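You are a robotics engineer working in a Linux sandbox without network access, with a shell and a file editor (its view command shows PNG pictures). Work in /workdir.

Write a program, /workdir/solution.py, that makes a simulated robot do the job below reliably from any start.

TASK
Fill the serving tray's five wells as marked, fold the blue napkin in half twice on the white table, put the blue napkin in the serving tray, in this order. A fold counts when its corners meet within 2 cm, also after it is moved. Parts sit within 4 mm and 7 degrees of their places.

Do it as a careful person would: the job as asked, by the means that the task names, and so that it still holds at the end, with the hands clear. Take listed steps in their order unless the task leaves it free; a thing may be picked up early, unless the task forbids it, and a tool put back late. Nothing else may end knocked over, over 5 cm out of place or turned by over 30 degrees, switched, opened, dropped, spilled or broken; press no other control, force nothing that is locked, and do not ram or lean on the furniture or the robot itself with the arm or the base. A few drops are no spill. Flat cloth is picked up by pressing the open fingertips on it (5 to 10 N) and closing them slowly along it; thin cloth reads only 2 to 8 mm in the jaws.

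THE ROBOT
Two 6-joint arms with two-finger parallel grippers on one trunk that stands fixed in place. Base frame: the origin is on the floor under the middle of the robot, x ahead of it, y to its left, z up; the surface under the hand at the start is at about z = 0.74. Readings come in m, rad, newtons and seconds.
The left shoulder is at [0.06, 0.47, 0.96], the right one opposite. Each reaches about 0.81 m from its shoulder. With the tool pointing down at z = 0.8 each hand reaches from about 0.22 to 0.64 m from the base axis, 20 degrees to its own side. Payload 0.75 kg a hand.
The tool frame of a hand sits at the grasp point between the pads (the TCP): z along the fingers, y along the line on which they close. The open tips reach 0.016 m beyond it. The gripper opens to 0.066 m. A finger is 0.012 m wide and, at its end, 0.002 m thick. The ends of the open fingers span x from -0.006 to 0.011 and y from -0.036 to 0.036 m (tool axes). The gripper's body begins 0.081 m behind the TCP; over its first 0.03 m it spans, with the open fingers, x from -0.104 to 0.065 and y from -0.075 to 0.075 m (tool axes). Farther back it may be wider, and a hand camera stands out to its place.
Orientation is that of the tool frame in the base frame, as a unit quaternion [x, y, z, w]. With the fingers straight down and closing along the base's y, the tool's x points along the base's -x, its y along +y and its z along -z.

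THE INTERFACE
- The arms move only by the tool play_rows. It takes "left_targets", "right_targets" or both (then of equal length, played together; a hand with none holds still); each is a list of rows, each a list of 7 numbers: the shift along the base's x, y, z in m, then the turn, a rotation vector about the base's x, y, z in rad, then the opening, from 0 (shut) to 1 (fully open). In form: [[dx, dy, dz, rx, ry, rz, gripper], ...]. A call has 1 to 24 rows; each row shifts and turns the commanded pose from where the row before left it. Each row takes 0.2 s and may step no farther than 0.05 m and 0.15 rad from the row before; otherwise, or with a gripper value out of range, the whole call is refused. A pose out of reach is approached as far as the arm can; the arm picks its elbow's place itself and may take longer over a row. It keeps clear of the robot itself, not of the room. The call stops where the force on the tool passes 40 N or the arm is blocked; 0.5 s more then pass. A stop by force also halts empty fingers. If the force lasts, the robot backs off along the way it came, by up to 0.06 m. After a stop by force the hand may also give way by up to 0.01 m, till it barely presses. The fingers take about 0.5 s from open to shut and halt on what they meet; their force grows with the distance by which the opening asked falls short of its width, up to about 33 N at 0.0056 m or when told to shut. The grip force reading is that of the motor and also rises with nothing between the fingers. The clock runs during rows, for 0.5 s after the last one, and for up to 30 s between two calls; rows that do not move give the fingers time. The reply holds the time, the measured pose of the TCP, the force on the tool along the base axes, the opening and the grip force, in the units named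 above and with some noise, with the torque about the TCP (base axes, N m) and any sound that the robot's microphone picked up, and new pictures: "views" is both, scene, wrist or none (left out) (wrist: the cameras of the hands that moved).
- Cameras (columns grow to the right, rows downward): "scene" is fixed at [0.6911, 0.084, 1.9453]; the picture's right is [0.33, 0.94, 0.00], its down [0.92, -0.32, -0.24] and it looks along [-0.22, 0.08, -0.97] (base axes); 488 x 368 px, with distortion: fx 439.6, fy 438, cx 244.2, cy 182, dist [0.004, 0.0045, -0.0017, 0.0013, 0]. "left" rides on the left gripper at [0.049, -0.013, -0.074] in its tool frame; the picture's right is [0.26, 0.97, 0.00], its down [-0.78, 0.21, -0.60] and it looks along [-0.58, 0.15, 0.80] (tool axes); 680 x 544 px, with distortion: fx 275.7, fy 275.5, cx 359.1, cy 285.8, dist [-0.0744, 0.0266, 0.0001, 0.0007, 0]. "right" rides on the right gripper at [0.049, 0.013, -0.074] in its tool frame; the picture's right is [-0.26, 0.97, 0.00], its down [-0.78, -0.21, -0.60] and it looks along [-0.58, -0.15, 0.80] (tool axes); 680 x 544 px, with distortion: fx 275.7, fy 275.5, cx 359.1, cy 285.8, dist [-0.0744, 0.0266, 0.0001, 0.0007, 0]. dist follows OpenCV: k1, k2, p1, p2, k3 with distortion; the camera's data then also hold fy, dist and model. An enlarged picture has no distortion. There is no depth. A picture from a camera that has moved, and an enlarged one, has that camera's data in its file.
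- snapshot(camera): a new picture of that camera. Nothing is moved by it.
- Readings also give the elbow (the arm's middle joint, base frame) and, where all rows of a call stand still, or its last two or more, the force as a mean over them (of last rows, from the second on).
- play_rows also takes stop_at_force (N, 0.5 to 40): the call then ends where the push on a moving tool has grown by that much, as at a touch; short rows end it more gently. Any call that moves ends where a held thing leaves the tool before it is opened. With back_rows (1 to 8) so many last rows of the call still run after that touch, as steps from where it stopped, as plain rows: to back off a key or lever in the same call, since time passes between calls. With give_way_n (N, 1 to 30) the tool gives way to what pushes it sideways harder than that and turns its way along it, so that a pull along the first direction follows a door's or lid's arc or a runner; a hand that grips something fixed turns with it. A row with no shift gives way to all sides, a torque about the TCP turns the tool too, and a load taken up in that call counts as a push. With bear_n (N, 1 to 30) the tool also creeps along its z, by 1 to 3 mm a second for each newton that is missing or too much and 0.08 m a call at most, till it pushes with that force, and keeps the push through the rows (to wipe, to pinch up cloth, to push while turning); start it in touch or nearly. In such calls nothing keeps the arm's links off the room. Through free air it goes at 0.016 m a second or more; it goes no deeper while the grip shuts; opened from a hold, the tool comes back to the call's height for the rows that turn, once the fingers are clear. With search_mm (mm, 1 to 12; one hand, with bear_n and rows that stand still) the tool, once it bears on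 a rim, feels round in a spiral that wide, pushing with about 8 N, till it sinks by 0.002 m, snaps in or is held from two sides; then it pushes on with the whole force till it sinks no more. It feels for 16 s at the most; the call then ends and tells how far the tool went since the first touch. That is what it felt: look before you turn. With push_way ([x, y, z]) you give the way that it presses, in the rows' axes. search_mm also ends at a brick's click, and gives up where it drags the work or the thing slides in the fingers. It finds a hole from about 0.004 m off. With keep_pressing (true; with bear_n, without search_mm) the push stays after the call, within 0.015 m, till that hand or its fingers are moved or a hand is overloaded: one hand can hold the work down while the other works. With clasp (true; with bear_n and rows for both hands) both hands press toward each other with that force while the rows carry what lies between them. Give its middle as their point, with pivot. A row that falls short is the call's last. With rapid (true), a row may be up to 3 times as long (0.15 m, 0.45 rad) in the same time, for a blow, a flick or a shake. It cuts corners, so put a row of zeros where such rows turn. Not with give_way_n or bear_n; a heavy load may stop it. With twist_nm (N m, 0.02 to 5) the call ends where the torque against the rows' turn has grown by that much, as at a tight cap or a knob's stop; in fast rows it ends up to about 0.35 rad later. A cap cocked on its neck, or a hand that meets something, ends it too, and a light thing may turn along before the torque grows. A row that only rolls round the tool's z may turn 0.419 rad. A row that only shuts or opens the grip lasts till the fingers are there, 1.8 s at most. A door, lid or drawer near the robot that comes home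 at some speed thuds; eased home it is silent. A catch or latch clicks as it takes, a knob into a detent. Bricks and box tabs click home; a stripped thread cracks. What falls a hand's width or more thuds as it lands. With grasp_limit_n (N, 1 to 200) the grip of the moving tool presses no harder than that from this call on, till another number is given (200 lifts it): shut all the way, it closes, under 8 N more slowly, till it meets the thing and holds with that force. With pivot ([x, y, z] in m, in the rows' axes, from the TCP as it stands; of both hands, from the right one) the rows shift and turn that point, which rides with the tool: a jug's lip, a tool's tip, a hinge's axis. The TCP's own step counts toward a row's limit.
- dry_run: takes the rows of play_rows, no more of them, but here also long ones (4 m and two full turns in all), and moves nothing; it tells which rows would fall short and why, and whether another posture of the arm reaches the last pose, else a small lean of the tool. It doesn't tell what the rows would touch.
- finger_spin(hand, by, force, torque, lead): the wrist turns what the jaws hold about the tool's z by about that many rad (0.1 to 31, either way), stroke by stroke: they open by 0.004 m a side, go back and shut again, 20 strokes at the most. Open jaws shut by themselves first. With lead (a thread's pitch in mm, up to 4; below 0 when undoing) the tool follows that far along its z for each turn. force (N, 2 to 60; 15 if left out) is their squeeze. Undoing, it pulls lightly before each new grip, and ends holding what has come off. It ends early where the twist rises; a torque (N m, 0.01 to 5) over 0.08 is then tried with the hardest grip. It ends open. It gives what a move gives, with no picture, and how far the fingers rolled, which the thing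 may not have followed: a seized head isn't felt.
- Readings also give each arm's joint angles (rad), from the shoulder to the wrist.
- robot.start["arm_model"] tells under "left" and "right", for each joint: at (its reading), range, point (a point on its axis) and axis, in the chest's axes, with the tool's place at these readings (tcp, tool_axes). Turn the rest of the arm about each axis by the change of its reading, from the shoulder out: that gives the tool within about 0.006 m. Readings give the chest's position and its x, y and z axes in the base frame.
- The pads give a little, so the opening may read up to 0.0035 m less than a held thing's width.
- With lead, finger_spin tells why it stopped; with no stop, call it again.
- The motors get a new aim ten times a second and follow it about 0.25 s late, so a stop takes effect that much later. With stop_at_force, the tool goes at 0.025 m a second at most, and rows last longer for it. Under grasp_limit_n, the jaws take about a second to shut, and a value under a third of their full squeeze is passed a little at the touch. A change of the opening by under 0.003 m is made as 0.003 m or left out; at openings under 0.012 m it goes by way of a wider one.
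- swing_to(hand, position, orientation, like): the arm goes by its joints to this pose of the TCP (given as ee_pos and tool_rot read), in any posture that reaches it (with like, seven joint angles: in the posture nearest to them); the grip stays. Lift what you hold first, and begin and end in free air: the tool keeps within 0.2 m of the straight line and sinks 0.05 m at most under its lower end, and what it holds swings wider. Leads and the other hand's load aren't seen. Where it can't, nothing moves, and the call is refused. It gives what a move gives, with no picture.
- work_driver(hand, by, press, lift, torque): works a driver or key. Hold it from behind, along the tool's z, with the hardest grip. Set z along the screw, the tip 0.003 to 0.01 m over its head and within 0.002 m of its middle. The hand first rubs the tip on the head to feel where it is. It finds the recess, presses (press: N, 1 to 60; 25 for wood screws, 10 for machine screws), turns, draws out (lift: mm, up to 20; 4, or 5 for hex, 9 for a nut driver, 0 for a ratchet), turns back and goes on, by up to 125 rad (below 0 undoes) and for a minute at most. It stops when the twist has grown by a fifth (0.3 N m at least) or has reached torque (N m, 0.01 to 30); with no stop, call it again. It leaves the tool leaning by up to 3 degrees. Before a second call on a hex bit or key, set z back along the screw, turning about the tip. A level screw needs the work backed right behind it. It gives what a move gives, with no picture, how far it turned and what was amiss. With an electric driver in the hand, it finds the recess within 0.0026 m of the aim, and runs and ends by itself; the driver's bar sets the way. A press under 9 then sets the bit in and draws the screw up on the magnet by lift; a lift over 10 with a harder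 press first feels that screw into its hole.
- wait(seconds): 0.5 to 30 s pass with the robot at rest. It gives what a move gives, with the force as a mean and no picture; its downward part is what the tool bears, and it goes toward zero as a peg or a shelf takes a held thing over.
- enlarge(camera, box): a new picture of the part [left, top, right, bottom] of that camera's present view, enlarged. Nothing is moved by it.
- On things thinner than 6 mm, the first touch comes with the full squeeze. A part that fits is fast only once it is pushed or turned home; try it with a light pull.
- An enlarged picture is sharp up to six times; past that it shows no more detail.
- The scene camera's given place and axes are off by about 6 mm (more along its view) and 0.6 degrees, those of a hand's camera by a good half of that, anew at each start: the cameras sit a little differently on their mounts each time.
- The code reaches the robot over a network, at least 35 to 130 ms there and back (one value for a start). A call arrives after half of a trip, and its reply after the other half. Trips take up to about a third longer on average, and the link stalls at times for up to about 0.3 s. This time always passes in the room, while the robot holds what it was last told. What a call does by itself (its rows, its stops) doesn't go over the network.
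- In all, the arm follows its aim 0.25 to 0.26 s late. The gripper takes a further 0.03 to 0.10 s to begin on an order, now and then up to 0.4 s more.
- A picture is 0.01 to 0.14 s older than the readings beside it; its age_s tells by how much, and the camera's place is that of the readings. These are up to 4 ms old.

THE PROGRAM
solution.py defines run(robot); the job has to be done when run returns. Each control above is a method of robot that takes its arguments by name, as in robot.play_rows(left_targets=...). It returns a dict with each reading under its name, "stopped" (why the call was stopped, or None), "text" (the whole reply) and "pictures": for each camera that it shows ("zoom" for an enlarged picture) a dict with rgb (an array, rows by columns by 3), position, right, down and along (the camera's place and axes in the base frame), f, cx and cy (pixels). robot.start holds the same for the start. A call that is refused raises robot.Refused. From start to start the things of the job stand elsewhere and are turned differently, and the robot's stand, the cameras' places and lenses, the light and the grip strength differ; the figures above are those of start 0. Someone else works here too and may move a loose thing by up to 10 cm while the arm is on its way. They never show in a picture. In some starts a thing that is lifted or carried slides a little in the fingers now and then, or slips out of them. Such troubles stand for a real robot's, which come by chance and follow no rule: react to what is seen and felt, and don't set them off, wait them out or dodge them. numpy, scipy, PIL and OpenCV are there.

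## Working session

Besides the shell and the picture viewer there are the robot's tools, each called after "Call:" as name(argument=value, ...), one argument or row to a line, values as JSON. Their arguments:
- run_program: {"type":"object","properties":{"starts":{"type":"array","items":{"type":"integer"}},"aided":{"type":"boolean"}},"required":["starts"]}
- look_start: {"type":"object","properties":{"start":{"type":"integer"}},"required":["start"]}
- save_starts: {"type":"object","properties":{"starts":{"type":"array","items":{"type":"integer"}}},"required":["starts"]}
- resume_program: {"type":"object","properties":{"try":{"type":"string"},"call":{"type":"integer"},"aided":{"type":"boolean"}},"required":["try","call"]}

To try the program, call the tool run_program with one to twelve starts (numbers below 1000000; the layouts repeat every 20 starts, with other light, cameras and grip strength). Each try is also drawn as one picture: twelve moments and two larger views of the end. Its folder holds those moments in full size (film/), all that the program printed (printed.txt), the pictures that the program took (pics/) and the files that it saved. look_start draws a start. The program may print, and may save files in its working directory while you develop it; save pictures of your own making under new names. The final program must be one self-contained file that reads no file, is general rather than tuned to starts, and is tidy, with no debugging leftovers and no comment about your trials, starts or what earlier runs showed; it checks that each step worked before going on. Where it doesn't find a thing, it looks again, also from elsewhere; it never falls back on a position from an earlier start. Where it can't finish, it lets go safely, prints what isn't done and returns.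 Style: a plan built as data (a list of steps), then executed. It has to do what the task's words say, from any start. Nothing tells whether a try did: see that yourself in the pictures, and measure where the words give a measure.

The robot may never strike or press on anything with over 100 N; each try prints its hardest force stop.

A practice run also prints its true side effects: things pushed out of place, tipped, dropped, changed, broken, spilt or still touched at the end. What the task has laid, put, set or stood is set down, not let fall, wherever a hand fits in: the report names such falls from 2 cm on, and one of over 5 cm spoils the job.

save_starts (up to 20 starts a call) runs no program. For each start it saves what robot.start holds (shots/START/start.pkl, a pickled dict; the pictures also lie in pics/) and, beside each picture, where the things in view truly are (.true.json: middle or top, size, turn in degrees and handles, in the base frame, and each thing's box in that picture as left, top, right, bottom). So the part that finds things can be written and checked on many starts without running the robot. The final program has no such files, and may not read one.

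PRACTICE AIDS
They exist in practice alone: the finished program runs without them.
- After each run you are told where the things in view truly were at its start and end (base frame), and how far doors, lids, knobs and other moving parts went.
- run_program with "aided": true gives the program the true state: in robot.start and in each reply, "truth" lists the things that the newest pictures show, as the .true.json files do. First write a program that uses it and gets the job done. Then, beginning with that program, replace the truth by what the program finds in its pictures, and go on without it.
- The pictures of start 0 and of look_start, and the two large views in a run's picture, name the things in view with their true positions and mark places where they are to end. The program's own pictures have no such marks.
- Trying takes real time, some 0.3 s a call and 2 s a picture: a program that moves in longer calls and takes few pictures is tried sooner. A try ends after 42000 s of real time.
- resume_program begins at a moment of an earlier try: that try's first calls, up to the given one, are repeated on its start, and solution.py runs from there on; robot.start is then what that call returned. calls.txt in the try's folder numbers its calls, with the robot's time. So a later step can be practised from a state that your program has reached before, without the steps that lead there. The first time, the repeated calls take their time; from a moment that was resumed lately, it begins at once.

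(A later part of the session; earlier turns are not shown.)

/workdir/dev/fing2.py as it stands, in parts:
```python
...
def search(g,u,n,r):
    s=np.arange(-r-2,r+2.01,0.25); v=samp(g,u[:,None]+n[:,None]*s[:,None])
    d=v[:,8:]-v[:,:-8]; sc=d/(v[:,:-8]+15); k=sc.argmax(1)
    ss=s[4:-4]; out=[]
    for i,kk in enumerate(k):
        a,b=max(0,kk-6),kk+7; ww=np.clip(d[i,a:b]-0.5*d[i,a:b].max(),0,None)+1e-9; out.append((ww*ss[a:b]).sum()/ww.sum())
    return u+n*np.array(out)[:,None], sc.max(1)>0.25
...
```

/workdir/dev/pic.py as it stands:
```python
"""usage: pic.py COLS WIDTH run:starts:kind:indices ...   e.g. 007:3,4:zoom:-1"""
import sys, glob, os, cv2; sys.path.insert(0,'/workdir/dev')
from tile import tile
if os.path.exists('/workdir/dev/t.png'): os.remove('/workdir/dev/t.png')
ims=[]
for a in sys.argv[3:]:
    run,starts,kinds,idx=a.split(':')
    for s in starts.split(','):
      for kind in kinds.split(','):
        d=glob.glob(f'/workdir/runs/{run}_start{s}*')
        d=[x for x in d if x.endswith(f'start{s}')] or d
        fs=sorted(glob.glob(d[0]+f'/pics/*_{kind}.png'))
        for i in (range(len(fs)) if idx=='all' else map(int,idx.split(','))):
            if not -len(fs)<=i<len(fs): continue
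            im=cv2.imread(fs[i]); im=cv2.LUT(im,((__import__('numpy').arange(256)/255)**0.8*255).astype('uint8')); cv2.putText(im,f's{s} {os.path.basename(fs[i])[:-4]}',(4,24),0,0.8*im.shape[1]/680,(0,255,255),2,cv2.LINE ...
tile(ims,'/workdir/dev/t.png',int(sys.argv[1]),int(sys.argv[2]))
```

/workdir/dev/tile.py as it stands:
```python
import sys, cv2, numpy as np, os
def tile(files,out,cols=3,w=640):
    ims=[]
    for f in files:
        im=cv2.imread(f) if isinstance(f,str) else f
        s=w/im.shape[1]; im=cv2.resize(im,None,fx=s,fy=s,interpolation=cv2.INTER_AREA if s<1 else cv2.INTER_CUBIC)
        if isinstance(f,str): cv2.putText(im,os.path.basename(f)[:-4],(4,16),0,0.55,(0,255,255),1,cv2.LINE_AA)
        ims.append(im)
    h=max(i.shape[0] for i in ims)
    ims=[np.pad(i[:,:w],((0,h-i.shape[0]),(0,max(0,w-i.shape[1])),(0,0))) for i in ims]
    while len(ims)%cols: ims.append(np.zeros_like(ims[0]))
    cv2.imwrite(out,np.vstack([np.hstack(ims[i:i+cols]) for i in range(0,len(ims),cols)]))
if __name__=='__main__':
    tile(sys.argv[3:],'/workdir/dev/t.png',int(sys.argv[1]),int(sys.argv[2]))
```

```bash
cd /workdir; cat > dev/sum.py <<'E'
import sys,re,glob
run=sys.argv[1]; pat=sys.argv[2] if len(sys.argv)>2 else '.'; 
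for d in sorted(glob.glob(f'/workdir/runs/{run}_start*'),key=lambda x:int(x.split('start')[-1])):
    s=d.split('start')[-1]
    if len(sys.argv)>3 and s not in sys.argv[3].split(','): continue
    print('==',s)
    for l in open(d+'/log.txt'):
        if re.search(pat,l):
            m=re.match(r'\s*NAPKIN (.*?) (\[\[.*\]\]) (\S+) (\S+) d03.*d13 (.*)',l)
            if m:
                c=eval(m.group(2)); print('  ',m.group(1).ljust(8),' '.join('%d,%d,%d'%(p[0],p[1],p[2]-740) for p in c),'| d',*m.group(5).split()[:2])
            else: print('  ',l.strip()[:230])
E
python3 dev/sum.py 018 'VARIANT|NAPKIN (fold1|lifted|drawn|low|swept|fold2)|PINCH|TROUB|off|out of reach|force' | awk '!(/out of reach/ && seen++>3)' | cut -c1-200
```

```text
== 0
   VARIANT {'lean': 0, 'h': 0.012}
   fold1    303,107,1 300,-257,1 306,-267,1 310,94,1 | d 15 12
   lifted   304,86,15 291,-240,1 301,-254,1 307,93,0 | d 17 17
   PINCH2 right 1 1.1
== 1
   VARIANT {'lkind': 5, 'lyaw': 45, 'lpsi': 0, 'last': 1}
   fold1    301,105,1 299,-257,1 304,-269,1 303,94,1 | d 11 13
   lifted   314,90,1 293,-243,1 300,-258,1 308,86,0 | d 7 17
   PINCH2 right 1 1.6
   PINCH2 left 5 4.8
   lifted   333,73,19 296,-238,1 303,-252,1 319,102,1 | d 37 16
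   drawn    339,183,131 299,-57,1 314,-87,1 430,212,1 | d 161 34
   off [5.2 9.8 0. ]
   low      340,-19,30 298,-50,1 310,-81,1 427,82,1 | d 136 33
   swept    339,-20,30 298,-50,1 310,-81,1 428,81,1 | d 138 33
   swept    327,-52,14 298,-50,1 309,-81,1 428,83,1 | d 169 33
   fold2    327,-52,14 298,-50,1 309,-81,1 428,83,1 | d 169 33
== 2
   VARIANT {'lean': 0, 'h': 0.028, 'width': 0.06, 'sweep': 0, 'lpsi': 0}
   fold1    294,109,1 288,-254,1 294,-266,1 300,97,1 | d 13 13
   lifted   306,95,8 282,-242,1 290,-254,1 302,93,0 | d 9 14
   PINCH2 right 1 1.4
   PINCH2 left 1 2.4
   lifted   326,78,23 289,-225,1 296,-238,1 325,119,1 | d 47 15
   drawn    331,178,124 318,-98,1 325,-111,1 391,225,2 | d 144 15
   off [ 27.3 -31.4   0. ]
   low      355,-62,42 308,-92,1 311,-106,1 478,62,7 | d 178 14
   swept    355,-62,42 307,-92,1 311,-106,1 480,57,4 | d 177 15
   fold2    320,-94,20 307,-92,1 310,-106,1 482,59,1 | d 224 14
== 3
   VARIANT {'inset': 0.038, 'lkind': 5, 'lpsi': 45}
   fold1    304,105,1 298,-258,1 304,-268,1 307,95,1 | d 10 12
   lifted   314,91,0 290,-239,1 298,-251,1 311,87,0 | d 5 14
   PINCH2 right 1 1.8
   PINCH2 left 5 0.0
   lifted   330,80,19 292,-236,1 300,-248,1 327,77,16 | d 5 14
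   drawn    332,82,29 292,-236,1 300,-248,1 329,79,26 | d 5 14
   off [-34.5 -73.1   0. ]
   low      298,-107,31 270,-165,1 281,-175,1 293,-108,29 | d 5 15
   [43] t=96.0 (1103) | l [ 432.6 -126.4  775.3] F[ 2.3 -4.  -1.3] T[ 24.   0. -13.] w30.4 stops so far: 1, the hardest at 40 N stopped in row 3 (left hand): the force on the tool passed its limit at 
   swept    298,-108,31 271,-165,1 281,-176,1 292,-108,29 | d 6 15
   [47] t=102.7 (1197) | r [ 287.3 -129.5  779.2] F[ 3.5  6.8 -3.9] T[-9. -6.  7.] w1.6 right hand out of reach, approached as far as the arm can: row 1 (row 1: joint 6 at its end (1 is at the shoulde
   [48] t=103.5 (1210) | r [ 288.  -130.6  779.2] F[ 3.1  6.9 -3.5] T[-9. -8.  3.] w1.6 right hand out of reach, approached as far as the arm can: row 1 (row 1: joint 6 at its end (1 is at the shoulde
   [49] t=104.2 (1224) | r [ 288.  -130.8  780.2] F[ 2.3  6.3 -4.8] T[-9. -5.  3.] w1.6 right hand out of reach, approached as far as the arm can: row 1 (row 1: joint 6 at its end (1 is at the shoulde
   [51] t=106.6 (1254) | r [ 284.9 -138.1  782.4] F[ 4.4  4.6 -4.3] T[-5. -2.  4.] w24.6 right hand out of reach, approached as far as the arm can: row 2 (row 2: joint 6 at its end (1 is at the should
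   swept    272,-143,9 271,-165,1 281,-176,1 282,-120,12 | d 25 15
   fold2    272,-143,9 271,-165,1 281,-176,1 282,-120,12 | d 25 15
== 4
   VARIANT {'psi': -45, 'lean': 35, 'toward': 90, 'h': 0.018, 'lpsi': 45, 'last': 1}
   fold1    292,90,1 284,-273,1 287,-285,1 294,78,1 | d 12 12
   lifted   304,72,2 277,-259,2 283,-273,1 291,74,1 | d 13 15
   PINCH2 right 1 0.8
== 5
   VARIANT {'psi': 90, 'lean': 0, 'h': 0.018, 'width': 0.045, 'sweep': 0.03, 'lkind': 5, 'lpsi': 0, 'lsweep': 0}
   fold1    297,81,1 290,-283,1 295,-293,1 296,70,1 | d 11 11
   lifted   305,67,2 280,-258,1 291,-275,1 300,61,0 | d 8 20
   PINCH2 right 1 1.9
   PINCH2 left 5 0.0
   lifted   329,50,19 284,-255,1 295,-272,1 324,44,16 | d 8 20
   drawn    335,158,130 241,-124,0 251,-141,1 329,154,124 | d 9 20
   off [-49.8 -32.5   0. ]
   low      272,-83,34 240,-148,0 252,-164,1 278,-89,36 | d 9 20
   swept    259,-110,5 241,-151,0 253,-167,1 271,-109,5 | d 12 20
   fold2    259,-109,6 241,-151,0 253,-167,1 271,-109,6 | d 12 20
== 7
   VARIANT {'kind': 3, 'psi': -90, 'h': 0.02, 'width': 0.03, 'lkind': 3, 'lyaw': 45, 'lpsi': 0, 'last': 1}
   fold1    307,75,1 300,-289,1 309,-300,1 313,63,1 | d 13 14
   lifted   304,66,3 283,-251,1 293,-266,1 319,56,2 | d 18 18
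   PINCH2 right 3 2.8
   PINCH2 left 3 1.6
   lifted   313,68,11 284,-252,1 294,-266,1 325,57,17 | d 17 17
   drawn    319,191,137 285,-62,1 294,-76,1 332,180,139 | d 17 17
   off [-17.7  20.9   0. ]
   low      315,-2,30 286,-54,1 294,-69,1 317,-18,34 | d 17 17
   swept    309,0,29 286,-54,1 294,-69,1 311,-17,33 | d 18 17
   swept    259,-78,48 286,-56,1 294,-71,1 261,-78,31 | d 17 17
   fold2    250,-71,33 286,-56,1 294,-71,1 259,-76,23 | d 14 17
== 8
   VARIANT {'kind': 3, 'psi': 0, 'lean': 25, 'h': 0.02, 'width': 0.05, 'sweep': 0.04, 'lkind': 5, 'lyaw': 45, 'lpsi': -45}
   fold1    303,72,1 297,-292,1 304,-303,1 311,59,1 | d 15 13
   lifted   302,53,23 291,-277,1 300,-291,1 316,47,1 | d 27 17
   PINCH2 right 3 3.0
   PINCH2 left 5 1.6
   lifted   294,55,22 303,-276,1 312,-289,1 321,51,15 | d 28 16
   drawn    301,168,135 327,-85,1 337,-99,1 324,169,118 | d 29 17
   off [26.7 -2.4  0. ]
   low      320,-46,47 327,-81,1 336,-95,1 342,-50,29 | d 29 17
   swept    319,-46,47 327,-81,1 335,-95,1 342,-50,29 | d 29 16
   swept    309,-67,10 327,-81,2 336,-95,1 329,-67,3 | d 21 17
   fold2    309,-67,10 327,-81,2 336,-95,1 329,-67,3 | d 21 17
   lifted   306,-64,4 327,-81,1 336,-95,1 323,-68,2 | d 18 17
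   PINCH4 3 False
   TROUBLE a pose is out of the arm's reach
== 9
   VARIANT {'lean': 45, 'toward': 60, 'h': 0.028, 'lkind': 5, 'lpsi': 90}
   fold1    302,98,1 292,-265,1 301,-276,1 310,86,1 | d 14 14
   lifted   312,85,0 285,-249,1 295,-262,1 309,83,0 | d 4 16
   PINCH2 right 1 1.5
   PINCH2 left 5 1.9
   lifted   338,69,25 288,-245,1 298,-258,1 317,98,1 | d 43 16
   drawn    341,174,127 289,-68,1 312,-100,1 392,197,1 | d 138 39
   off [-1.4  3.1  0. ]
   low      332,-31,33 290,-62,1 312,-95,1 455,111,22 | d 188 40
   swept    332,-31,33 290,-62,1 312,-95,1 457,102,25 | d 183 40
   swept    304,-50,22 290,-62,1 312,-95,1 457,102,25 | d 216 40
   TROUBLE a pose is out of the arm's reach
== 10
   VARIANT {'inset': 0.038, 'psi': 0, 'lean': 25, 'h': 0.02, 'lsweep': 0, 'last': 1}
   fold1    305,112,1 305,-251,1 313,-262,1 310,101,1 | d 12 14
   lifted   315,90,7 301,-237,1 311,-249,1 311,86,3 | d 7 16
   PINCH2 right 1 2.0
   PINCH2 left 1 1.4
   lifted   331,89,14 315,-225,1 326,-237,1 330,85,8 | d 7 16
   drawn    335,195,138 268,-54,2 277,-71,1 333,195,131 | d 7 19
   off [-34.3  11.7   0. ]
   low      293,-7,30 265,-60,2 274,-77,1 290,-11,23 | d 9 19
   swept    275,-70,12 268,-71,2 279,-87,1 285,-34,12 | d 37 19
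   fold2    275,-70,12 268,-71,2 279,-87,1 285,-34,12 | d 37 19
== 11
   VARIANT {'width': 0.011, 'lkind': 3, 'lyaw': 45, 'lpsi': 0}
   fold1    298,79,1 290,-285,1 296,-296,1 301,67,1 | d 12 13
   lifted   304,69,0 284,-269,1 291,-281,1 303,62,0 | d 7 14
   PINCH2 right 1 1.8
   PINCH2 left 3 2.2
   lifted   317,95,1 285,-262,1 292,-275,1 313,82,1 | d 14 15
   drawn    459,162,6 360,-109,1 368,-121,1 458,163,2 | d 4 14
   off [ 67.2 -15.8   0. ]
   low      456,28,19 358,-103,1 365,-115,1 481,31,20 | d 25 14
   swept    456,21,16 358,-103,1 364,-115,1 485,26,12 | d 30 13
   swept    456,21,16 358,-103,1 364,-115,1 485,28,13 | d 30 13
   fold2    456,21,16 358,-103,1 364,-115,1 485,28,13 | d 30 13
== 18
   VARIANT {'kind': 3, 'psi': 90, 'lean': 20, 'h': 0.02, 'width': 0.05, 'sweep': 0, 'lkind': 3, 'lyaw': 45, 'lpsi': -90, 'lsweep': 0}
   fold1    295,82,1 279,-281,1 286,-291,1 299,72,1 | d 11 12
   lifted   291,62,20 273,-261,1 282,-276,1 310,59,2 | d 26 17
   PINCH2 right 3 2.9
   PINCH2 left 3 2.5
   lifted   292,66,16 279,-260,1 289,-274,1 317,59,18 | d 26 17
   drawn    297,178,125 354,-96,1 366,-109,1 322,175,118 | d 26 18
   off [ 74.4 -15.2   0. ]
   low      375,-84,33 355,-92,1 366,-106,1 389,-62,27 | d 27 18
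   fold2    342,-60,4 355,-92,1 366,-106,1 374,-68,4 | d 33 18
```

```bash
cd /workdir && python3 dev/pic.py 4 400 018:1,2,3,5,7,8,9,10,11,18:zoom:-1 018:0,4:zoom:1
```

```text
(no output)
```

View /workdir/dev/t.png

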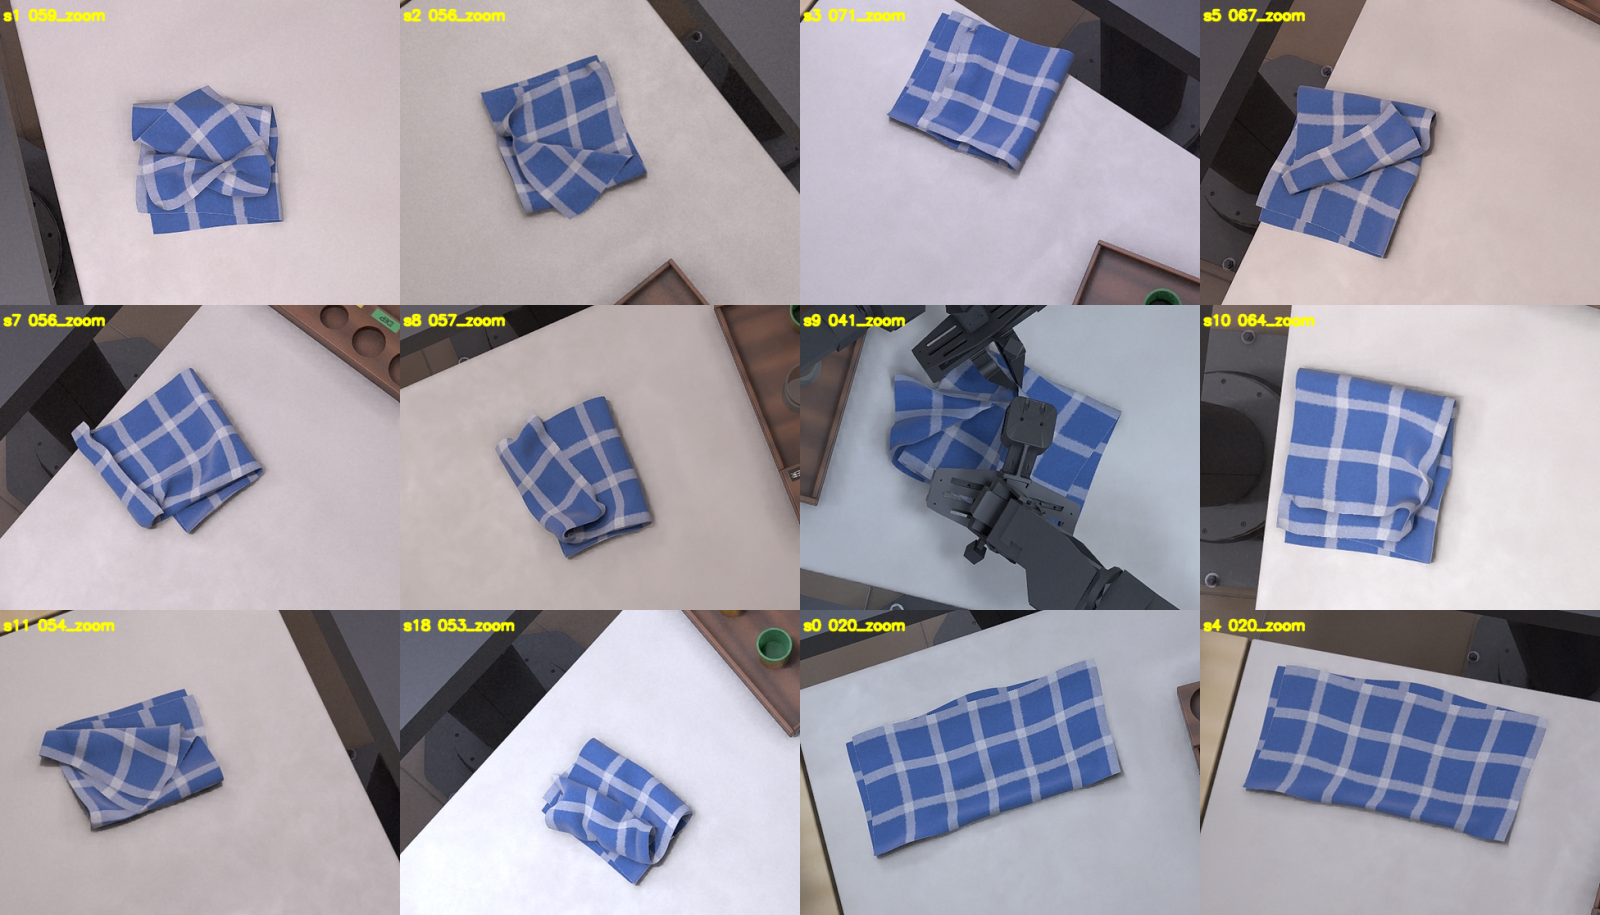

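```bash
cd /workdir && ls && wc -l src/* dev/*.py && cat src/a_geom.py
```

```text
__pycache__
dev
pics
runs
shots
solution.py
src
start0
   248 src/a_geom.py
   320 src/b_arm.py
   139 src/c_cloth_see.py
    35 src/z_dev.py
   109 dev/base.py
     9 dev/col.py
    22 dev/e.py
    50 dev/e1.py
    95 dev/e2.py
   117 dev/e3.py
    19 dev/e3a.py
    20 dev/e3b.py
    35 dev/e4.py
    22 dev/e5.py
   106 dev/e6.py
   117 dev/e7.py
    25 dev/errm.py
    28 dev/fing.py
    70 dev/fing2.py
    21 dev/fric.py
    23 dev/lag.py
    76 dev/lib0.py
    12 dev/mont.py
     8 dev/offl.py
    90 dev/old_cloth_see.py
    16 dev/pic.py
    12 dev/sum.py
    29 dev/t1.py
    19 dev/t2.py
    10 dev/t3.py
     9 dev/t4.py
    26 dev/t5.py
    14 dev/t6.py
    19 dev/t7.py
    16 dev/t8.py
    14 dev/tile.py
    77 dev/traym.py
    35 dev/util.py
  2112 total
"""Fills the serving tray's wells, folds the napkin twice and lays it in the tray."""
import re

import cv2
import numpy as np
from scipy import ndimage
from scipy.optimize import least_squares
from scipy.spatial.transform import Rotation

HANDS = ("left", "right")
UP = np.array([0.0, 0.0, 1.0])
TABLE_Z = 0.74


# ---------------------------------------------------------------- geometry

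def turn(vector):
    return Rotation.from_rotvec(vector).as_matrix()


def turn_vector(matrix):
    return Rotation.from_matrix(matrix[:3, :3]).as_rotvec()


def pose(position=(0, 0, 0), axes=None):
    result = np.eye(4)
    result[:3, 3] = position
    if axes is not None:
        result[:3, :3] = axes[:3, :3]
    return result


def inverse(frame):
    return pose(-frame[:3, :3].T @ frame[:3, 3], frame[:3, :3].T)


def apply(frame, points):
    return np.asarray(points, float) @ frame[:3, :3].T + frame[:3, 3]


def nudged(frame, step, pivot=None):
    """The frame shifted by step[:3] and turned by step[3:] about the pivot (default: its origin)."""
    pivot = frame[:3, 3] if pivot is None else pivot
    rotation = turn(step[3:6])
    return pose(pivot + step[:3] + rotation @ (frame[:3, 3] - pivot), rotation @ frame[:3, :3])


def gap(frame, other):
    """The step that takes the frame to the other one."""
    return np.r_[other[:3, 3] - frame[:3, 3], turn_vector(other[:3, :3] @ frame[:3, :3].T)]


def unit(vectors):
    return vectors / (np.linalg.norm(vectors, axis=-1, keepdims=True) + 1e-12)


def heading(vector):
    return np.arctan2(vector[1], vector[0])


def level(angle):
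    return np.array([np.cos(angle), np.sin(angle), 0.0])


def wrap(angle):
    return (angle + np.pi) % (2 * np.pi) - np.pi


def pointing_down(yaw, lean=0.0):
    """Tool axes with the hand camera facing along yaw and the fingers leaning that way."""
    return turn(UP * yaw) @ turn([0, -lean, 0]) @ np.diag([-1.0, 1.0, -1.0])


def grid(*axes):
    return np.stack(np.meshgrid(*axes, indexing="ij"), -1).reshape(-1, len(axes))


# ---------------------------------------------------------------- pictures

class View:
    """A picture together with its lens and the place of its camera."""

    def __init__(self, picture):
        self.rgb = np.asarray(picture["rgb"], np.float32)
        self.size = np.array(self.rgb.shape[1::-1])
        axes = np.stack([picture["right"], picture["down"], picture["along"]], 1)
        self.camera = pose(picture["position"], Rotation.from_matrix(axes).as_matrix())
        self.focal = np.array([picture["f"], picture.get("fy", picture["f"])])
        self.middle = np.array([picture["cx"], picture["cy"]])
        self.dist = np.array(picture.get("dist", np.zeros(5)), float)
        self.hidden = np.zeros(self.rgb.shape[:2], np.uint8)
        self.white = np.percentile(self.rgb[::4, ::4, 1], 95)
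        self._blurred = {}

    def project(self, points, camera=None):
        local = apply(inverse(self.camera if camera is None else camera), points)
        return self.pixels(local)

    def pixels(self, local):
        depth = np.maximum(local[..., 2], 0.3 * np.linalg.norm(local, axis=-1))
        x, y = local[..., 0] / depth, local[..., 1] / depth
        k1, k2, p1, p2, k3 = self.dist
        r = x * x + y * y
        gain = 1 + r * (k1 + r * (k2 + r * k3))
        bent = np.stack([x * gain + 2 * p1 * x * y + p2 * (r + 2 * x * x),
                         y * gain + p1 * (r + 2 * y * y) + 2 * p2 * x * y], -1)
        return bent * self.focal + self.middle

    def on_plane(self, pixels, height, camera=None):
        camera = self.camera if camera is None else camera
        flat = (np.asarray(pixels, float).reshape(-1, 1, 2) - self.middle) / self.focal
        flat = cv2.undistortPoints(flat, np.eye(3), self.dist).reshape(-1, 2)
        rays = np.c_[flat, np.ones(len(flat))] @ camera[:3, :3].T
        return camera[:3, 3] + rays * ((height - camera[2, 3]) / rays[:, 2:])

    def sees(self, pixels, margin=3):
        inside = ((pixels > margin) & (pixels < self.size - 1 - margin)).all(-1)
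        index = np.clip(pixels, 0, self.size - 1).astype(int)
        return inside & (self.hidden[index[..., 1], index[..., 0]] == 0)

    def colour(self, pixels, blur=0.7):
        if blur not in self._blurred:
            self._blurred[blur] = cv2.GaussianBlur(self.rgb, (0, 0), blur)
        return sample(self._blurred[blur], pixels)


def sample(image, pixels):
    """The image's values at these pixel positions, interpolated."""
    flat = np.asarray(pixels, np.float32).reshape(-1, 2)
    padded = np.pad(flat, ((0, -len(flat) % 1024 or 1024 * (len(flat) == 0)), (0, 0))).reshape(-1, 1024, 2)
    values = cv2.remap(image, padded, None, cv2.INTER_LINEAR, borderMode=cv2.BORDER_REPLICATE)
    return values.reshape(-1, *image.shape[2:])[:len(flat)].reshape(*np.shape(pixels)[:-1], *image.shape[2:])


class Edges:
    """Points on a thing's edges, each with its direction and its look.

    A look is the change of log colour from the edge's left to its right, then the least brightness of its lighter
    side as a share of the picture's white.
    """

    def __init__(self, points=(), tangents=(), looks=()):
        self.points, self.tangents = np.reshape(points, (-1, 3)), np.reshape(tangents, (-1, 3))
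        self.looks = np.reshape(looks, (-1, 4))

    def __len__(self):
        return len(self.points)

    def __add__(self, other):
        return Edges(np.r_[self.points, other.points], np.r_[self.tangents, other.tangents],
                     np.r_[self.looks, other.looks])

    def __getitem__(self, index):
        return Edges(self.points[index], self.tangents[index], self.looks[index])

    def moved(self, frame):
        return Edges(apply(frame, self.points), self.tangents @ frame[:3, :3].T, self.looks)

    @staticmethod
    def line(start, end, look, count):
        start, end = np.array(start, float), np.array(end, float)
        shares = (np.arange(count)[:, None] + 1) / (count + 1)
        return Edges(start + shares * (end - start), [unit(end - start)] * count, [look] * count)

    @staticmethod
    def circle(middle, radius, look, count):
        angles = np.arange(count) * 2 * np.pi / count
        radial = np.stack([np.cos(angles), np.sin(angles), 0 * angles], 1)
        return Edges(middle + radius * radial, np.cross(UP, radial), [look] * count)

    def in_picture(self, view, camera):
        """Pixel positions, and the unit normals that point to each edge's right."""
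        pixels = view.project(self.points, camera)
        along = unit(view.project(self.points + 1e-4 * self.tangents, camera) - pixels)
        return pixels, np.stack([-along[:, 1], along[:, 0]], 1)


def likeness(view, left, right, looks):
    """Near 1 where the colours left and right of an edge have the expected look, 0 or less where they don't."""
    seen, expected = np.log((right + 8) / (left + 8)), looks[..., :3]
    dot = np.einsum("...i,...i", seen, expected)
    power = (expected ** 2).sum(-1)
    astray = np.maximum(np.einsum("...i,...i", seen, seen) - dot ** 2 / power, 0) / power
    score = np.clip(dot / power, -0.3, 1.0) - 1.5 * np.minimum(np.sqrt(astray), 0.4) * (dot > 0)
    light = np.maximum(left[..., 1], right[..., 1]) >= looks[..., 3] * view.white
    return np.where(light, score, np.minimum(score, 0))


def locate_edges(view, edges, camera, radius):
    """Where each edge lies in the picture, sought along its normal; also which were in view and which were found."""
    pixels, normals = edges.in_picture(view, camera)
    offsets = np.arange(-radius - 2, radius + 2.01, 0.5)
    colours = view.colour(pixels[:, None] + normals[:, None] * offsets[:, None])
    score = likeness(view, colours[:, :-8], colours[:, 8:], edges.looks[:, None])
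    slope = np.maximum(((colours[:, 6:-2] - colours[:, 2:-6]) * unit(edges.looks[:, None, :3])).sum(-1), 0)
    offsets = offsets[4:-4]
    merit = np.maximum(score, 0) * np.sqrt(slope) * np.exp(-0.5 * (offsets / (radius + 1)) ** 2)
    best = merit.argmax(1)
    near = slope * (abs(offsets - offsets[best][:, None]) <= 2)
    weights = np.maximum(near - 0.6 * near.max(1, keepdims=True), 0) + 1e-9 * (offsets == offsets[best][:, None])
    shift = (weights * offsets).sum(1) / weights.sum(1)
    visible = view.sees(pixels + 3 * normals) & view.sees(pixels - 3 * normals)
    found = visible & (score[np.arange(len(best)), best] > 0.25) & (abs(shift) < radius - 0.25)
    return pixels + normals * shift[:, None], normals, visible, found


class Fit:
    """Parameters refined till a model's edges lie on those of a picture.

    edges_at(parameters) gives the edges and camera_at(parameters) the camera's pose among them. The parameters are
    scaled so that each is expected to be about 1 or less, and are held toward zero by that much.
    """

    def __init__(self, view, edges_at, camera_at, guess, radii=(8, 5, 3, 3)):
        x = np.array(guess, float)
        for radius in radii:
            targets, normals, visible, found = locate_edges(view, edges_at(x), camera_at(x), radius)

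            def misfit(y):
                return ((view.project(edges_at(y).points, camera_at(y)) - targets) * normals).sum(1)[found]

            errors = misfit(x)
            slopes = np.stack([(misfit(x + 1e-3 * row) - errors) * 1e3 for row in np.eye(len(x))], 1)
            for _ in range(4):
                weights = 1 / (1 + (errors / (0.25 * radius)) ** 2) / 1.5 ** 2
                normal = slopes.T @ (slopes * weights[:, None]) + np.eye(len(x))
                x -= np.linalg.solve(normal, slopes.T @ (weights * errors) + x)
                errors = misfit(x)
        self.x, self.covariance = x, np.linalg.inv(normal)
        self.count = int((abs(errors) < 1.2).sum())
        self.share = self.count / max(visible.sum(), 1)


def best_camera(view, edges, camera, pivot, steps, width):
    """Of the camera's poses after these steps about the pivot, the one under which the edges match best."""
    edges = edges[view.sees(view.project(edges.points, camera), -20)]
    if len(edges) < 10:
        return camera
    edges = edges[::len(edges) // 200 + 1]
    _, normals = edges.in_picture(view, camera)
    scores = []
    for chunk in np.array_split(steps, len(steps) // 400 + 1):
        turns = Rotation.from_rotvec(chunk[:, 3:]).as_matrix()
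        places = pivot + chunk[:, :3] + turns @ (camera[:3, 3] - pivot)
        pixels = view.pixels((edges.points - places[:, None]) @ (turns @ camera[:3, :3]))
        left, right = (view.colour(pixels + side * width * normals, width / 2) for side in (-1, 1))
        scores.append((likeness(view, left, right, edges.looks) * view.sees(pixels)).sum(1))
    return nudged(camera, steps[np.concatenate(scores).argmax()], pivot)
```

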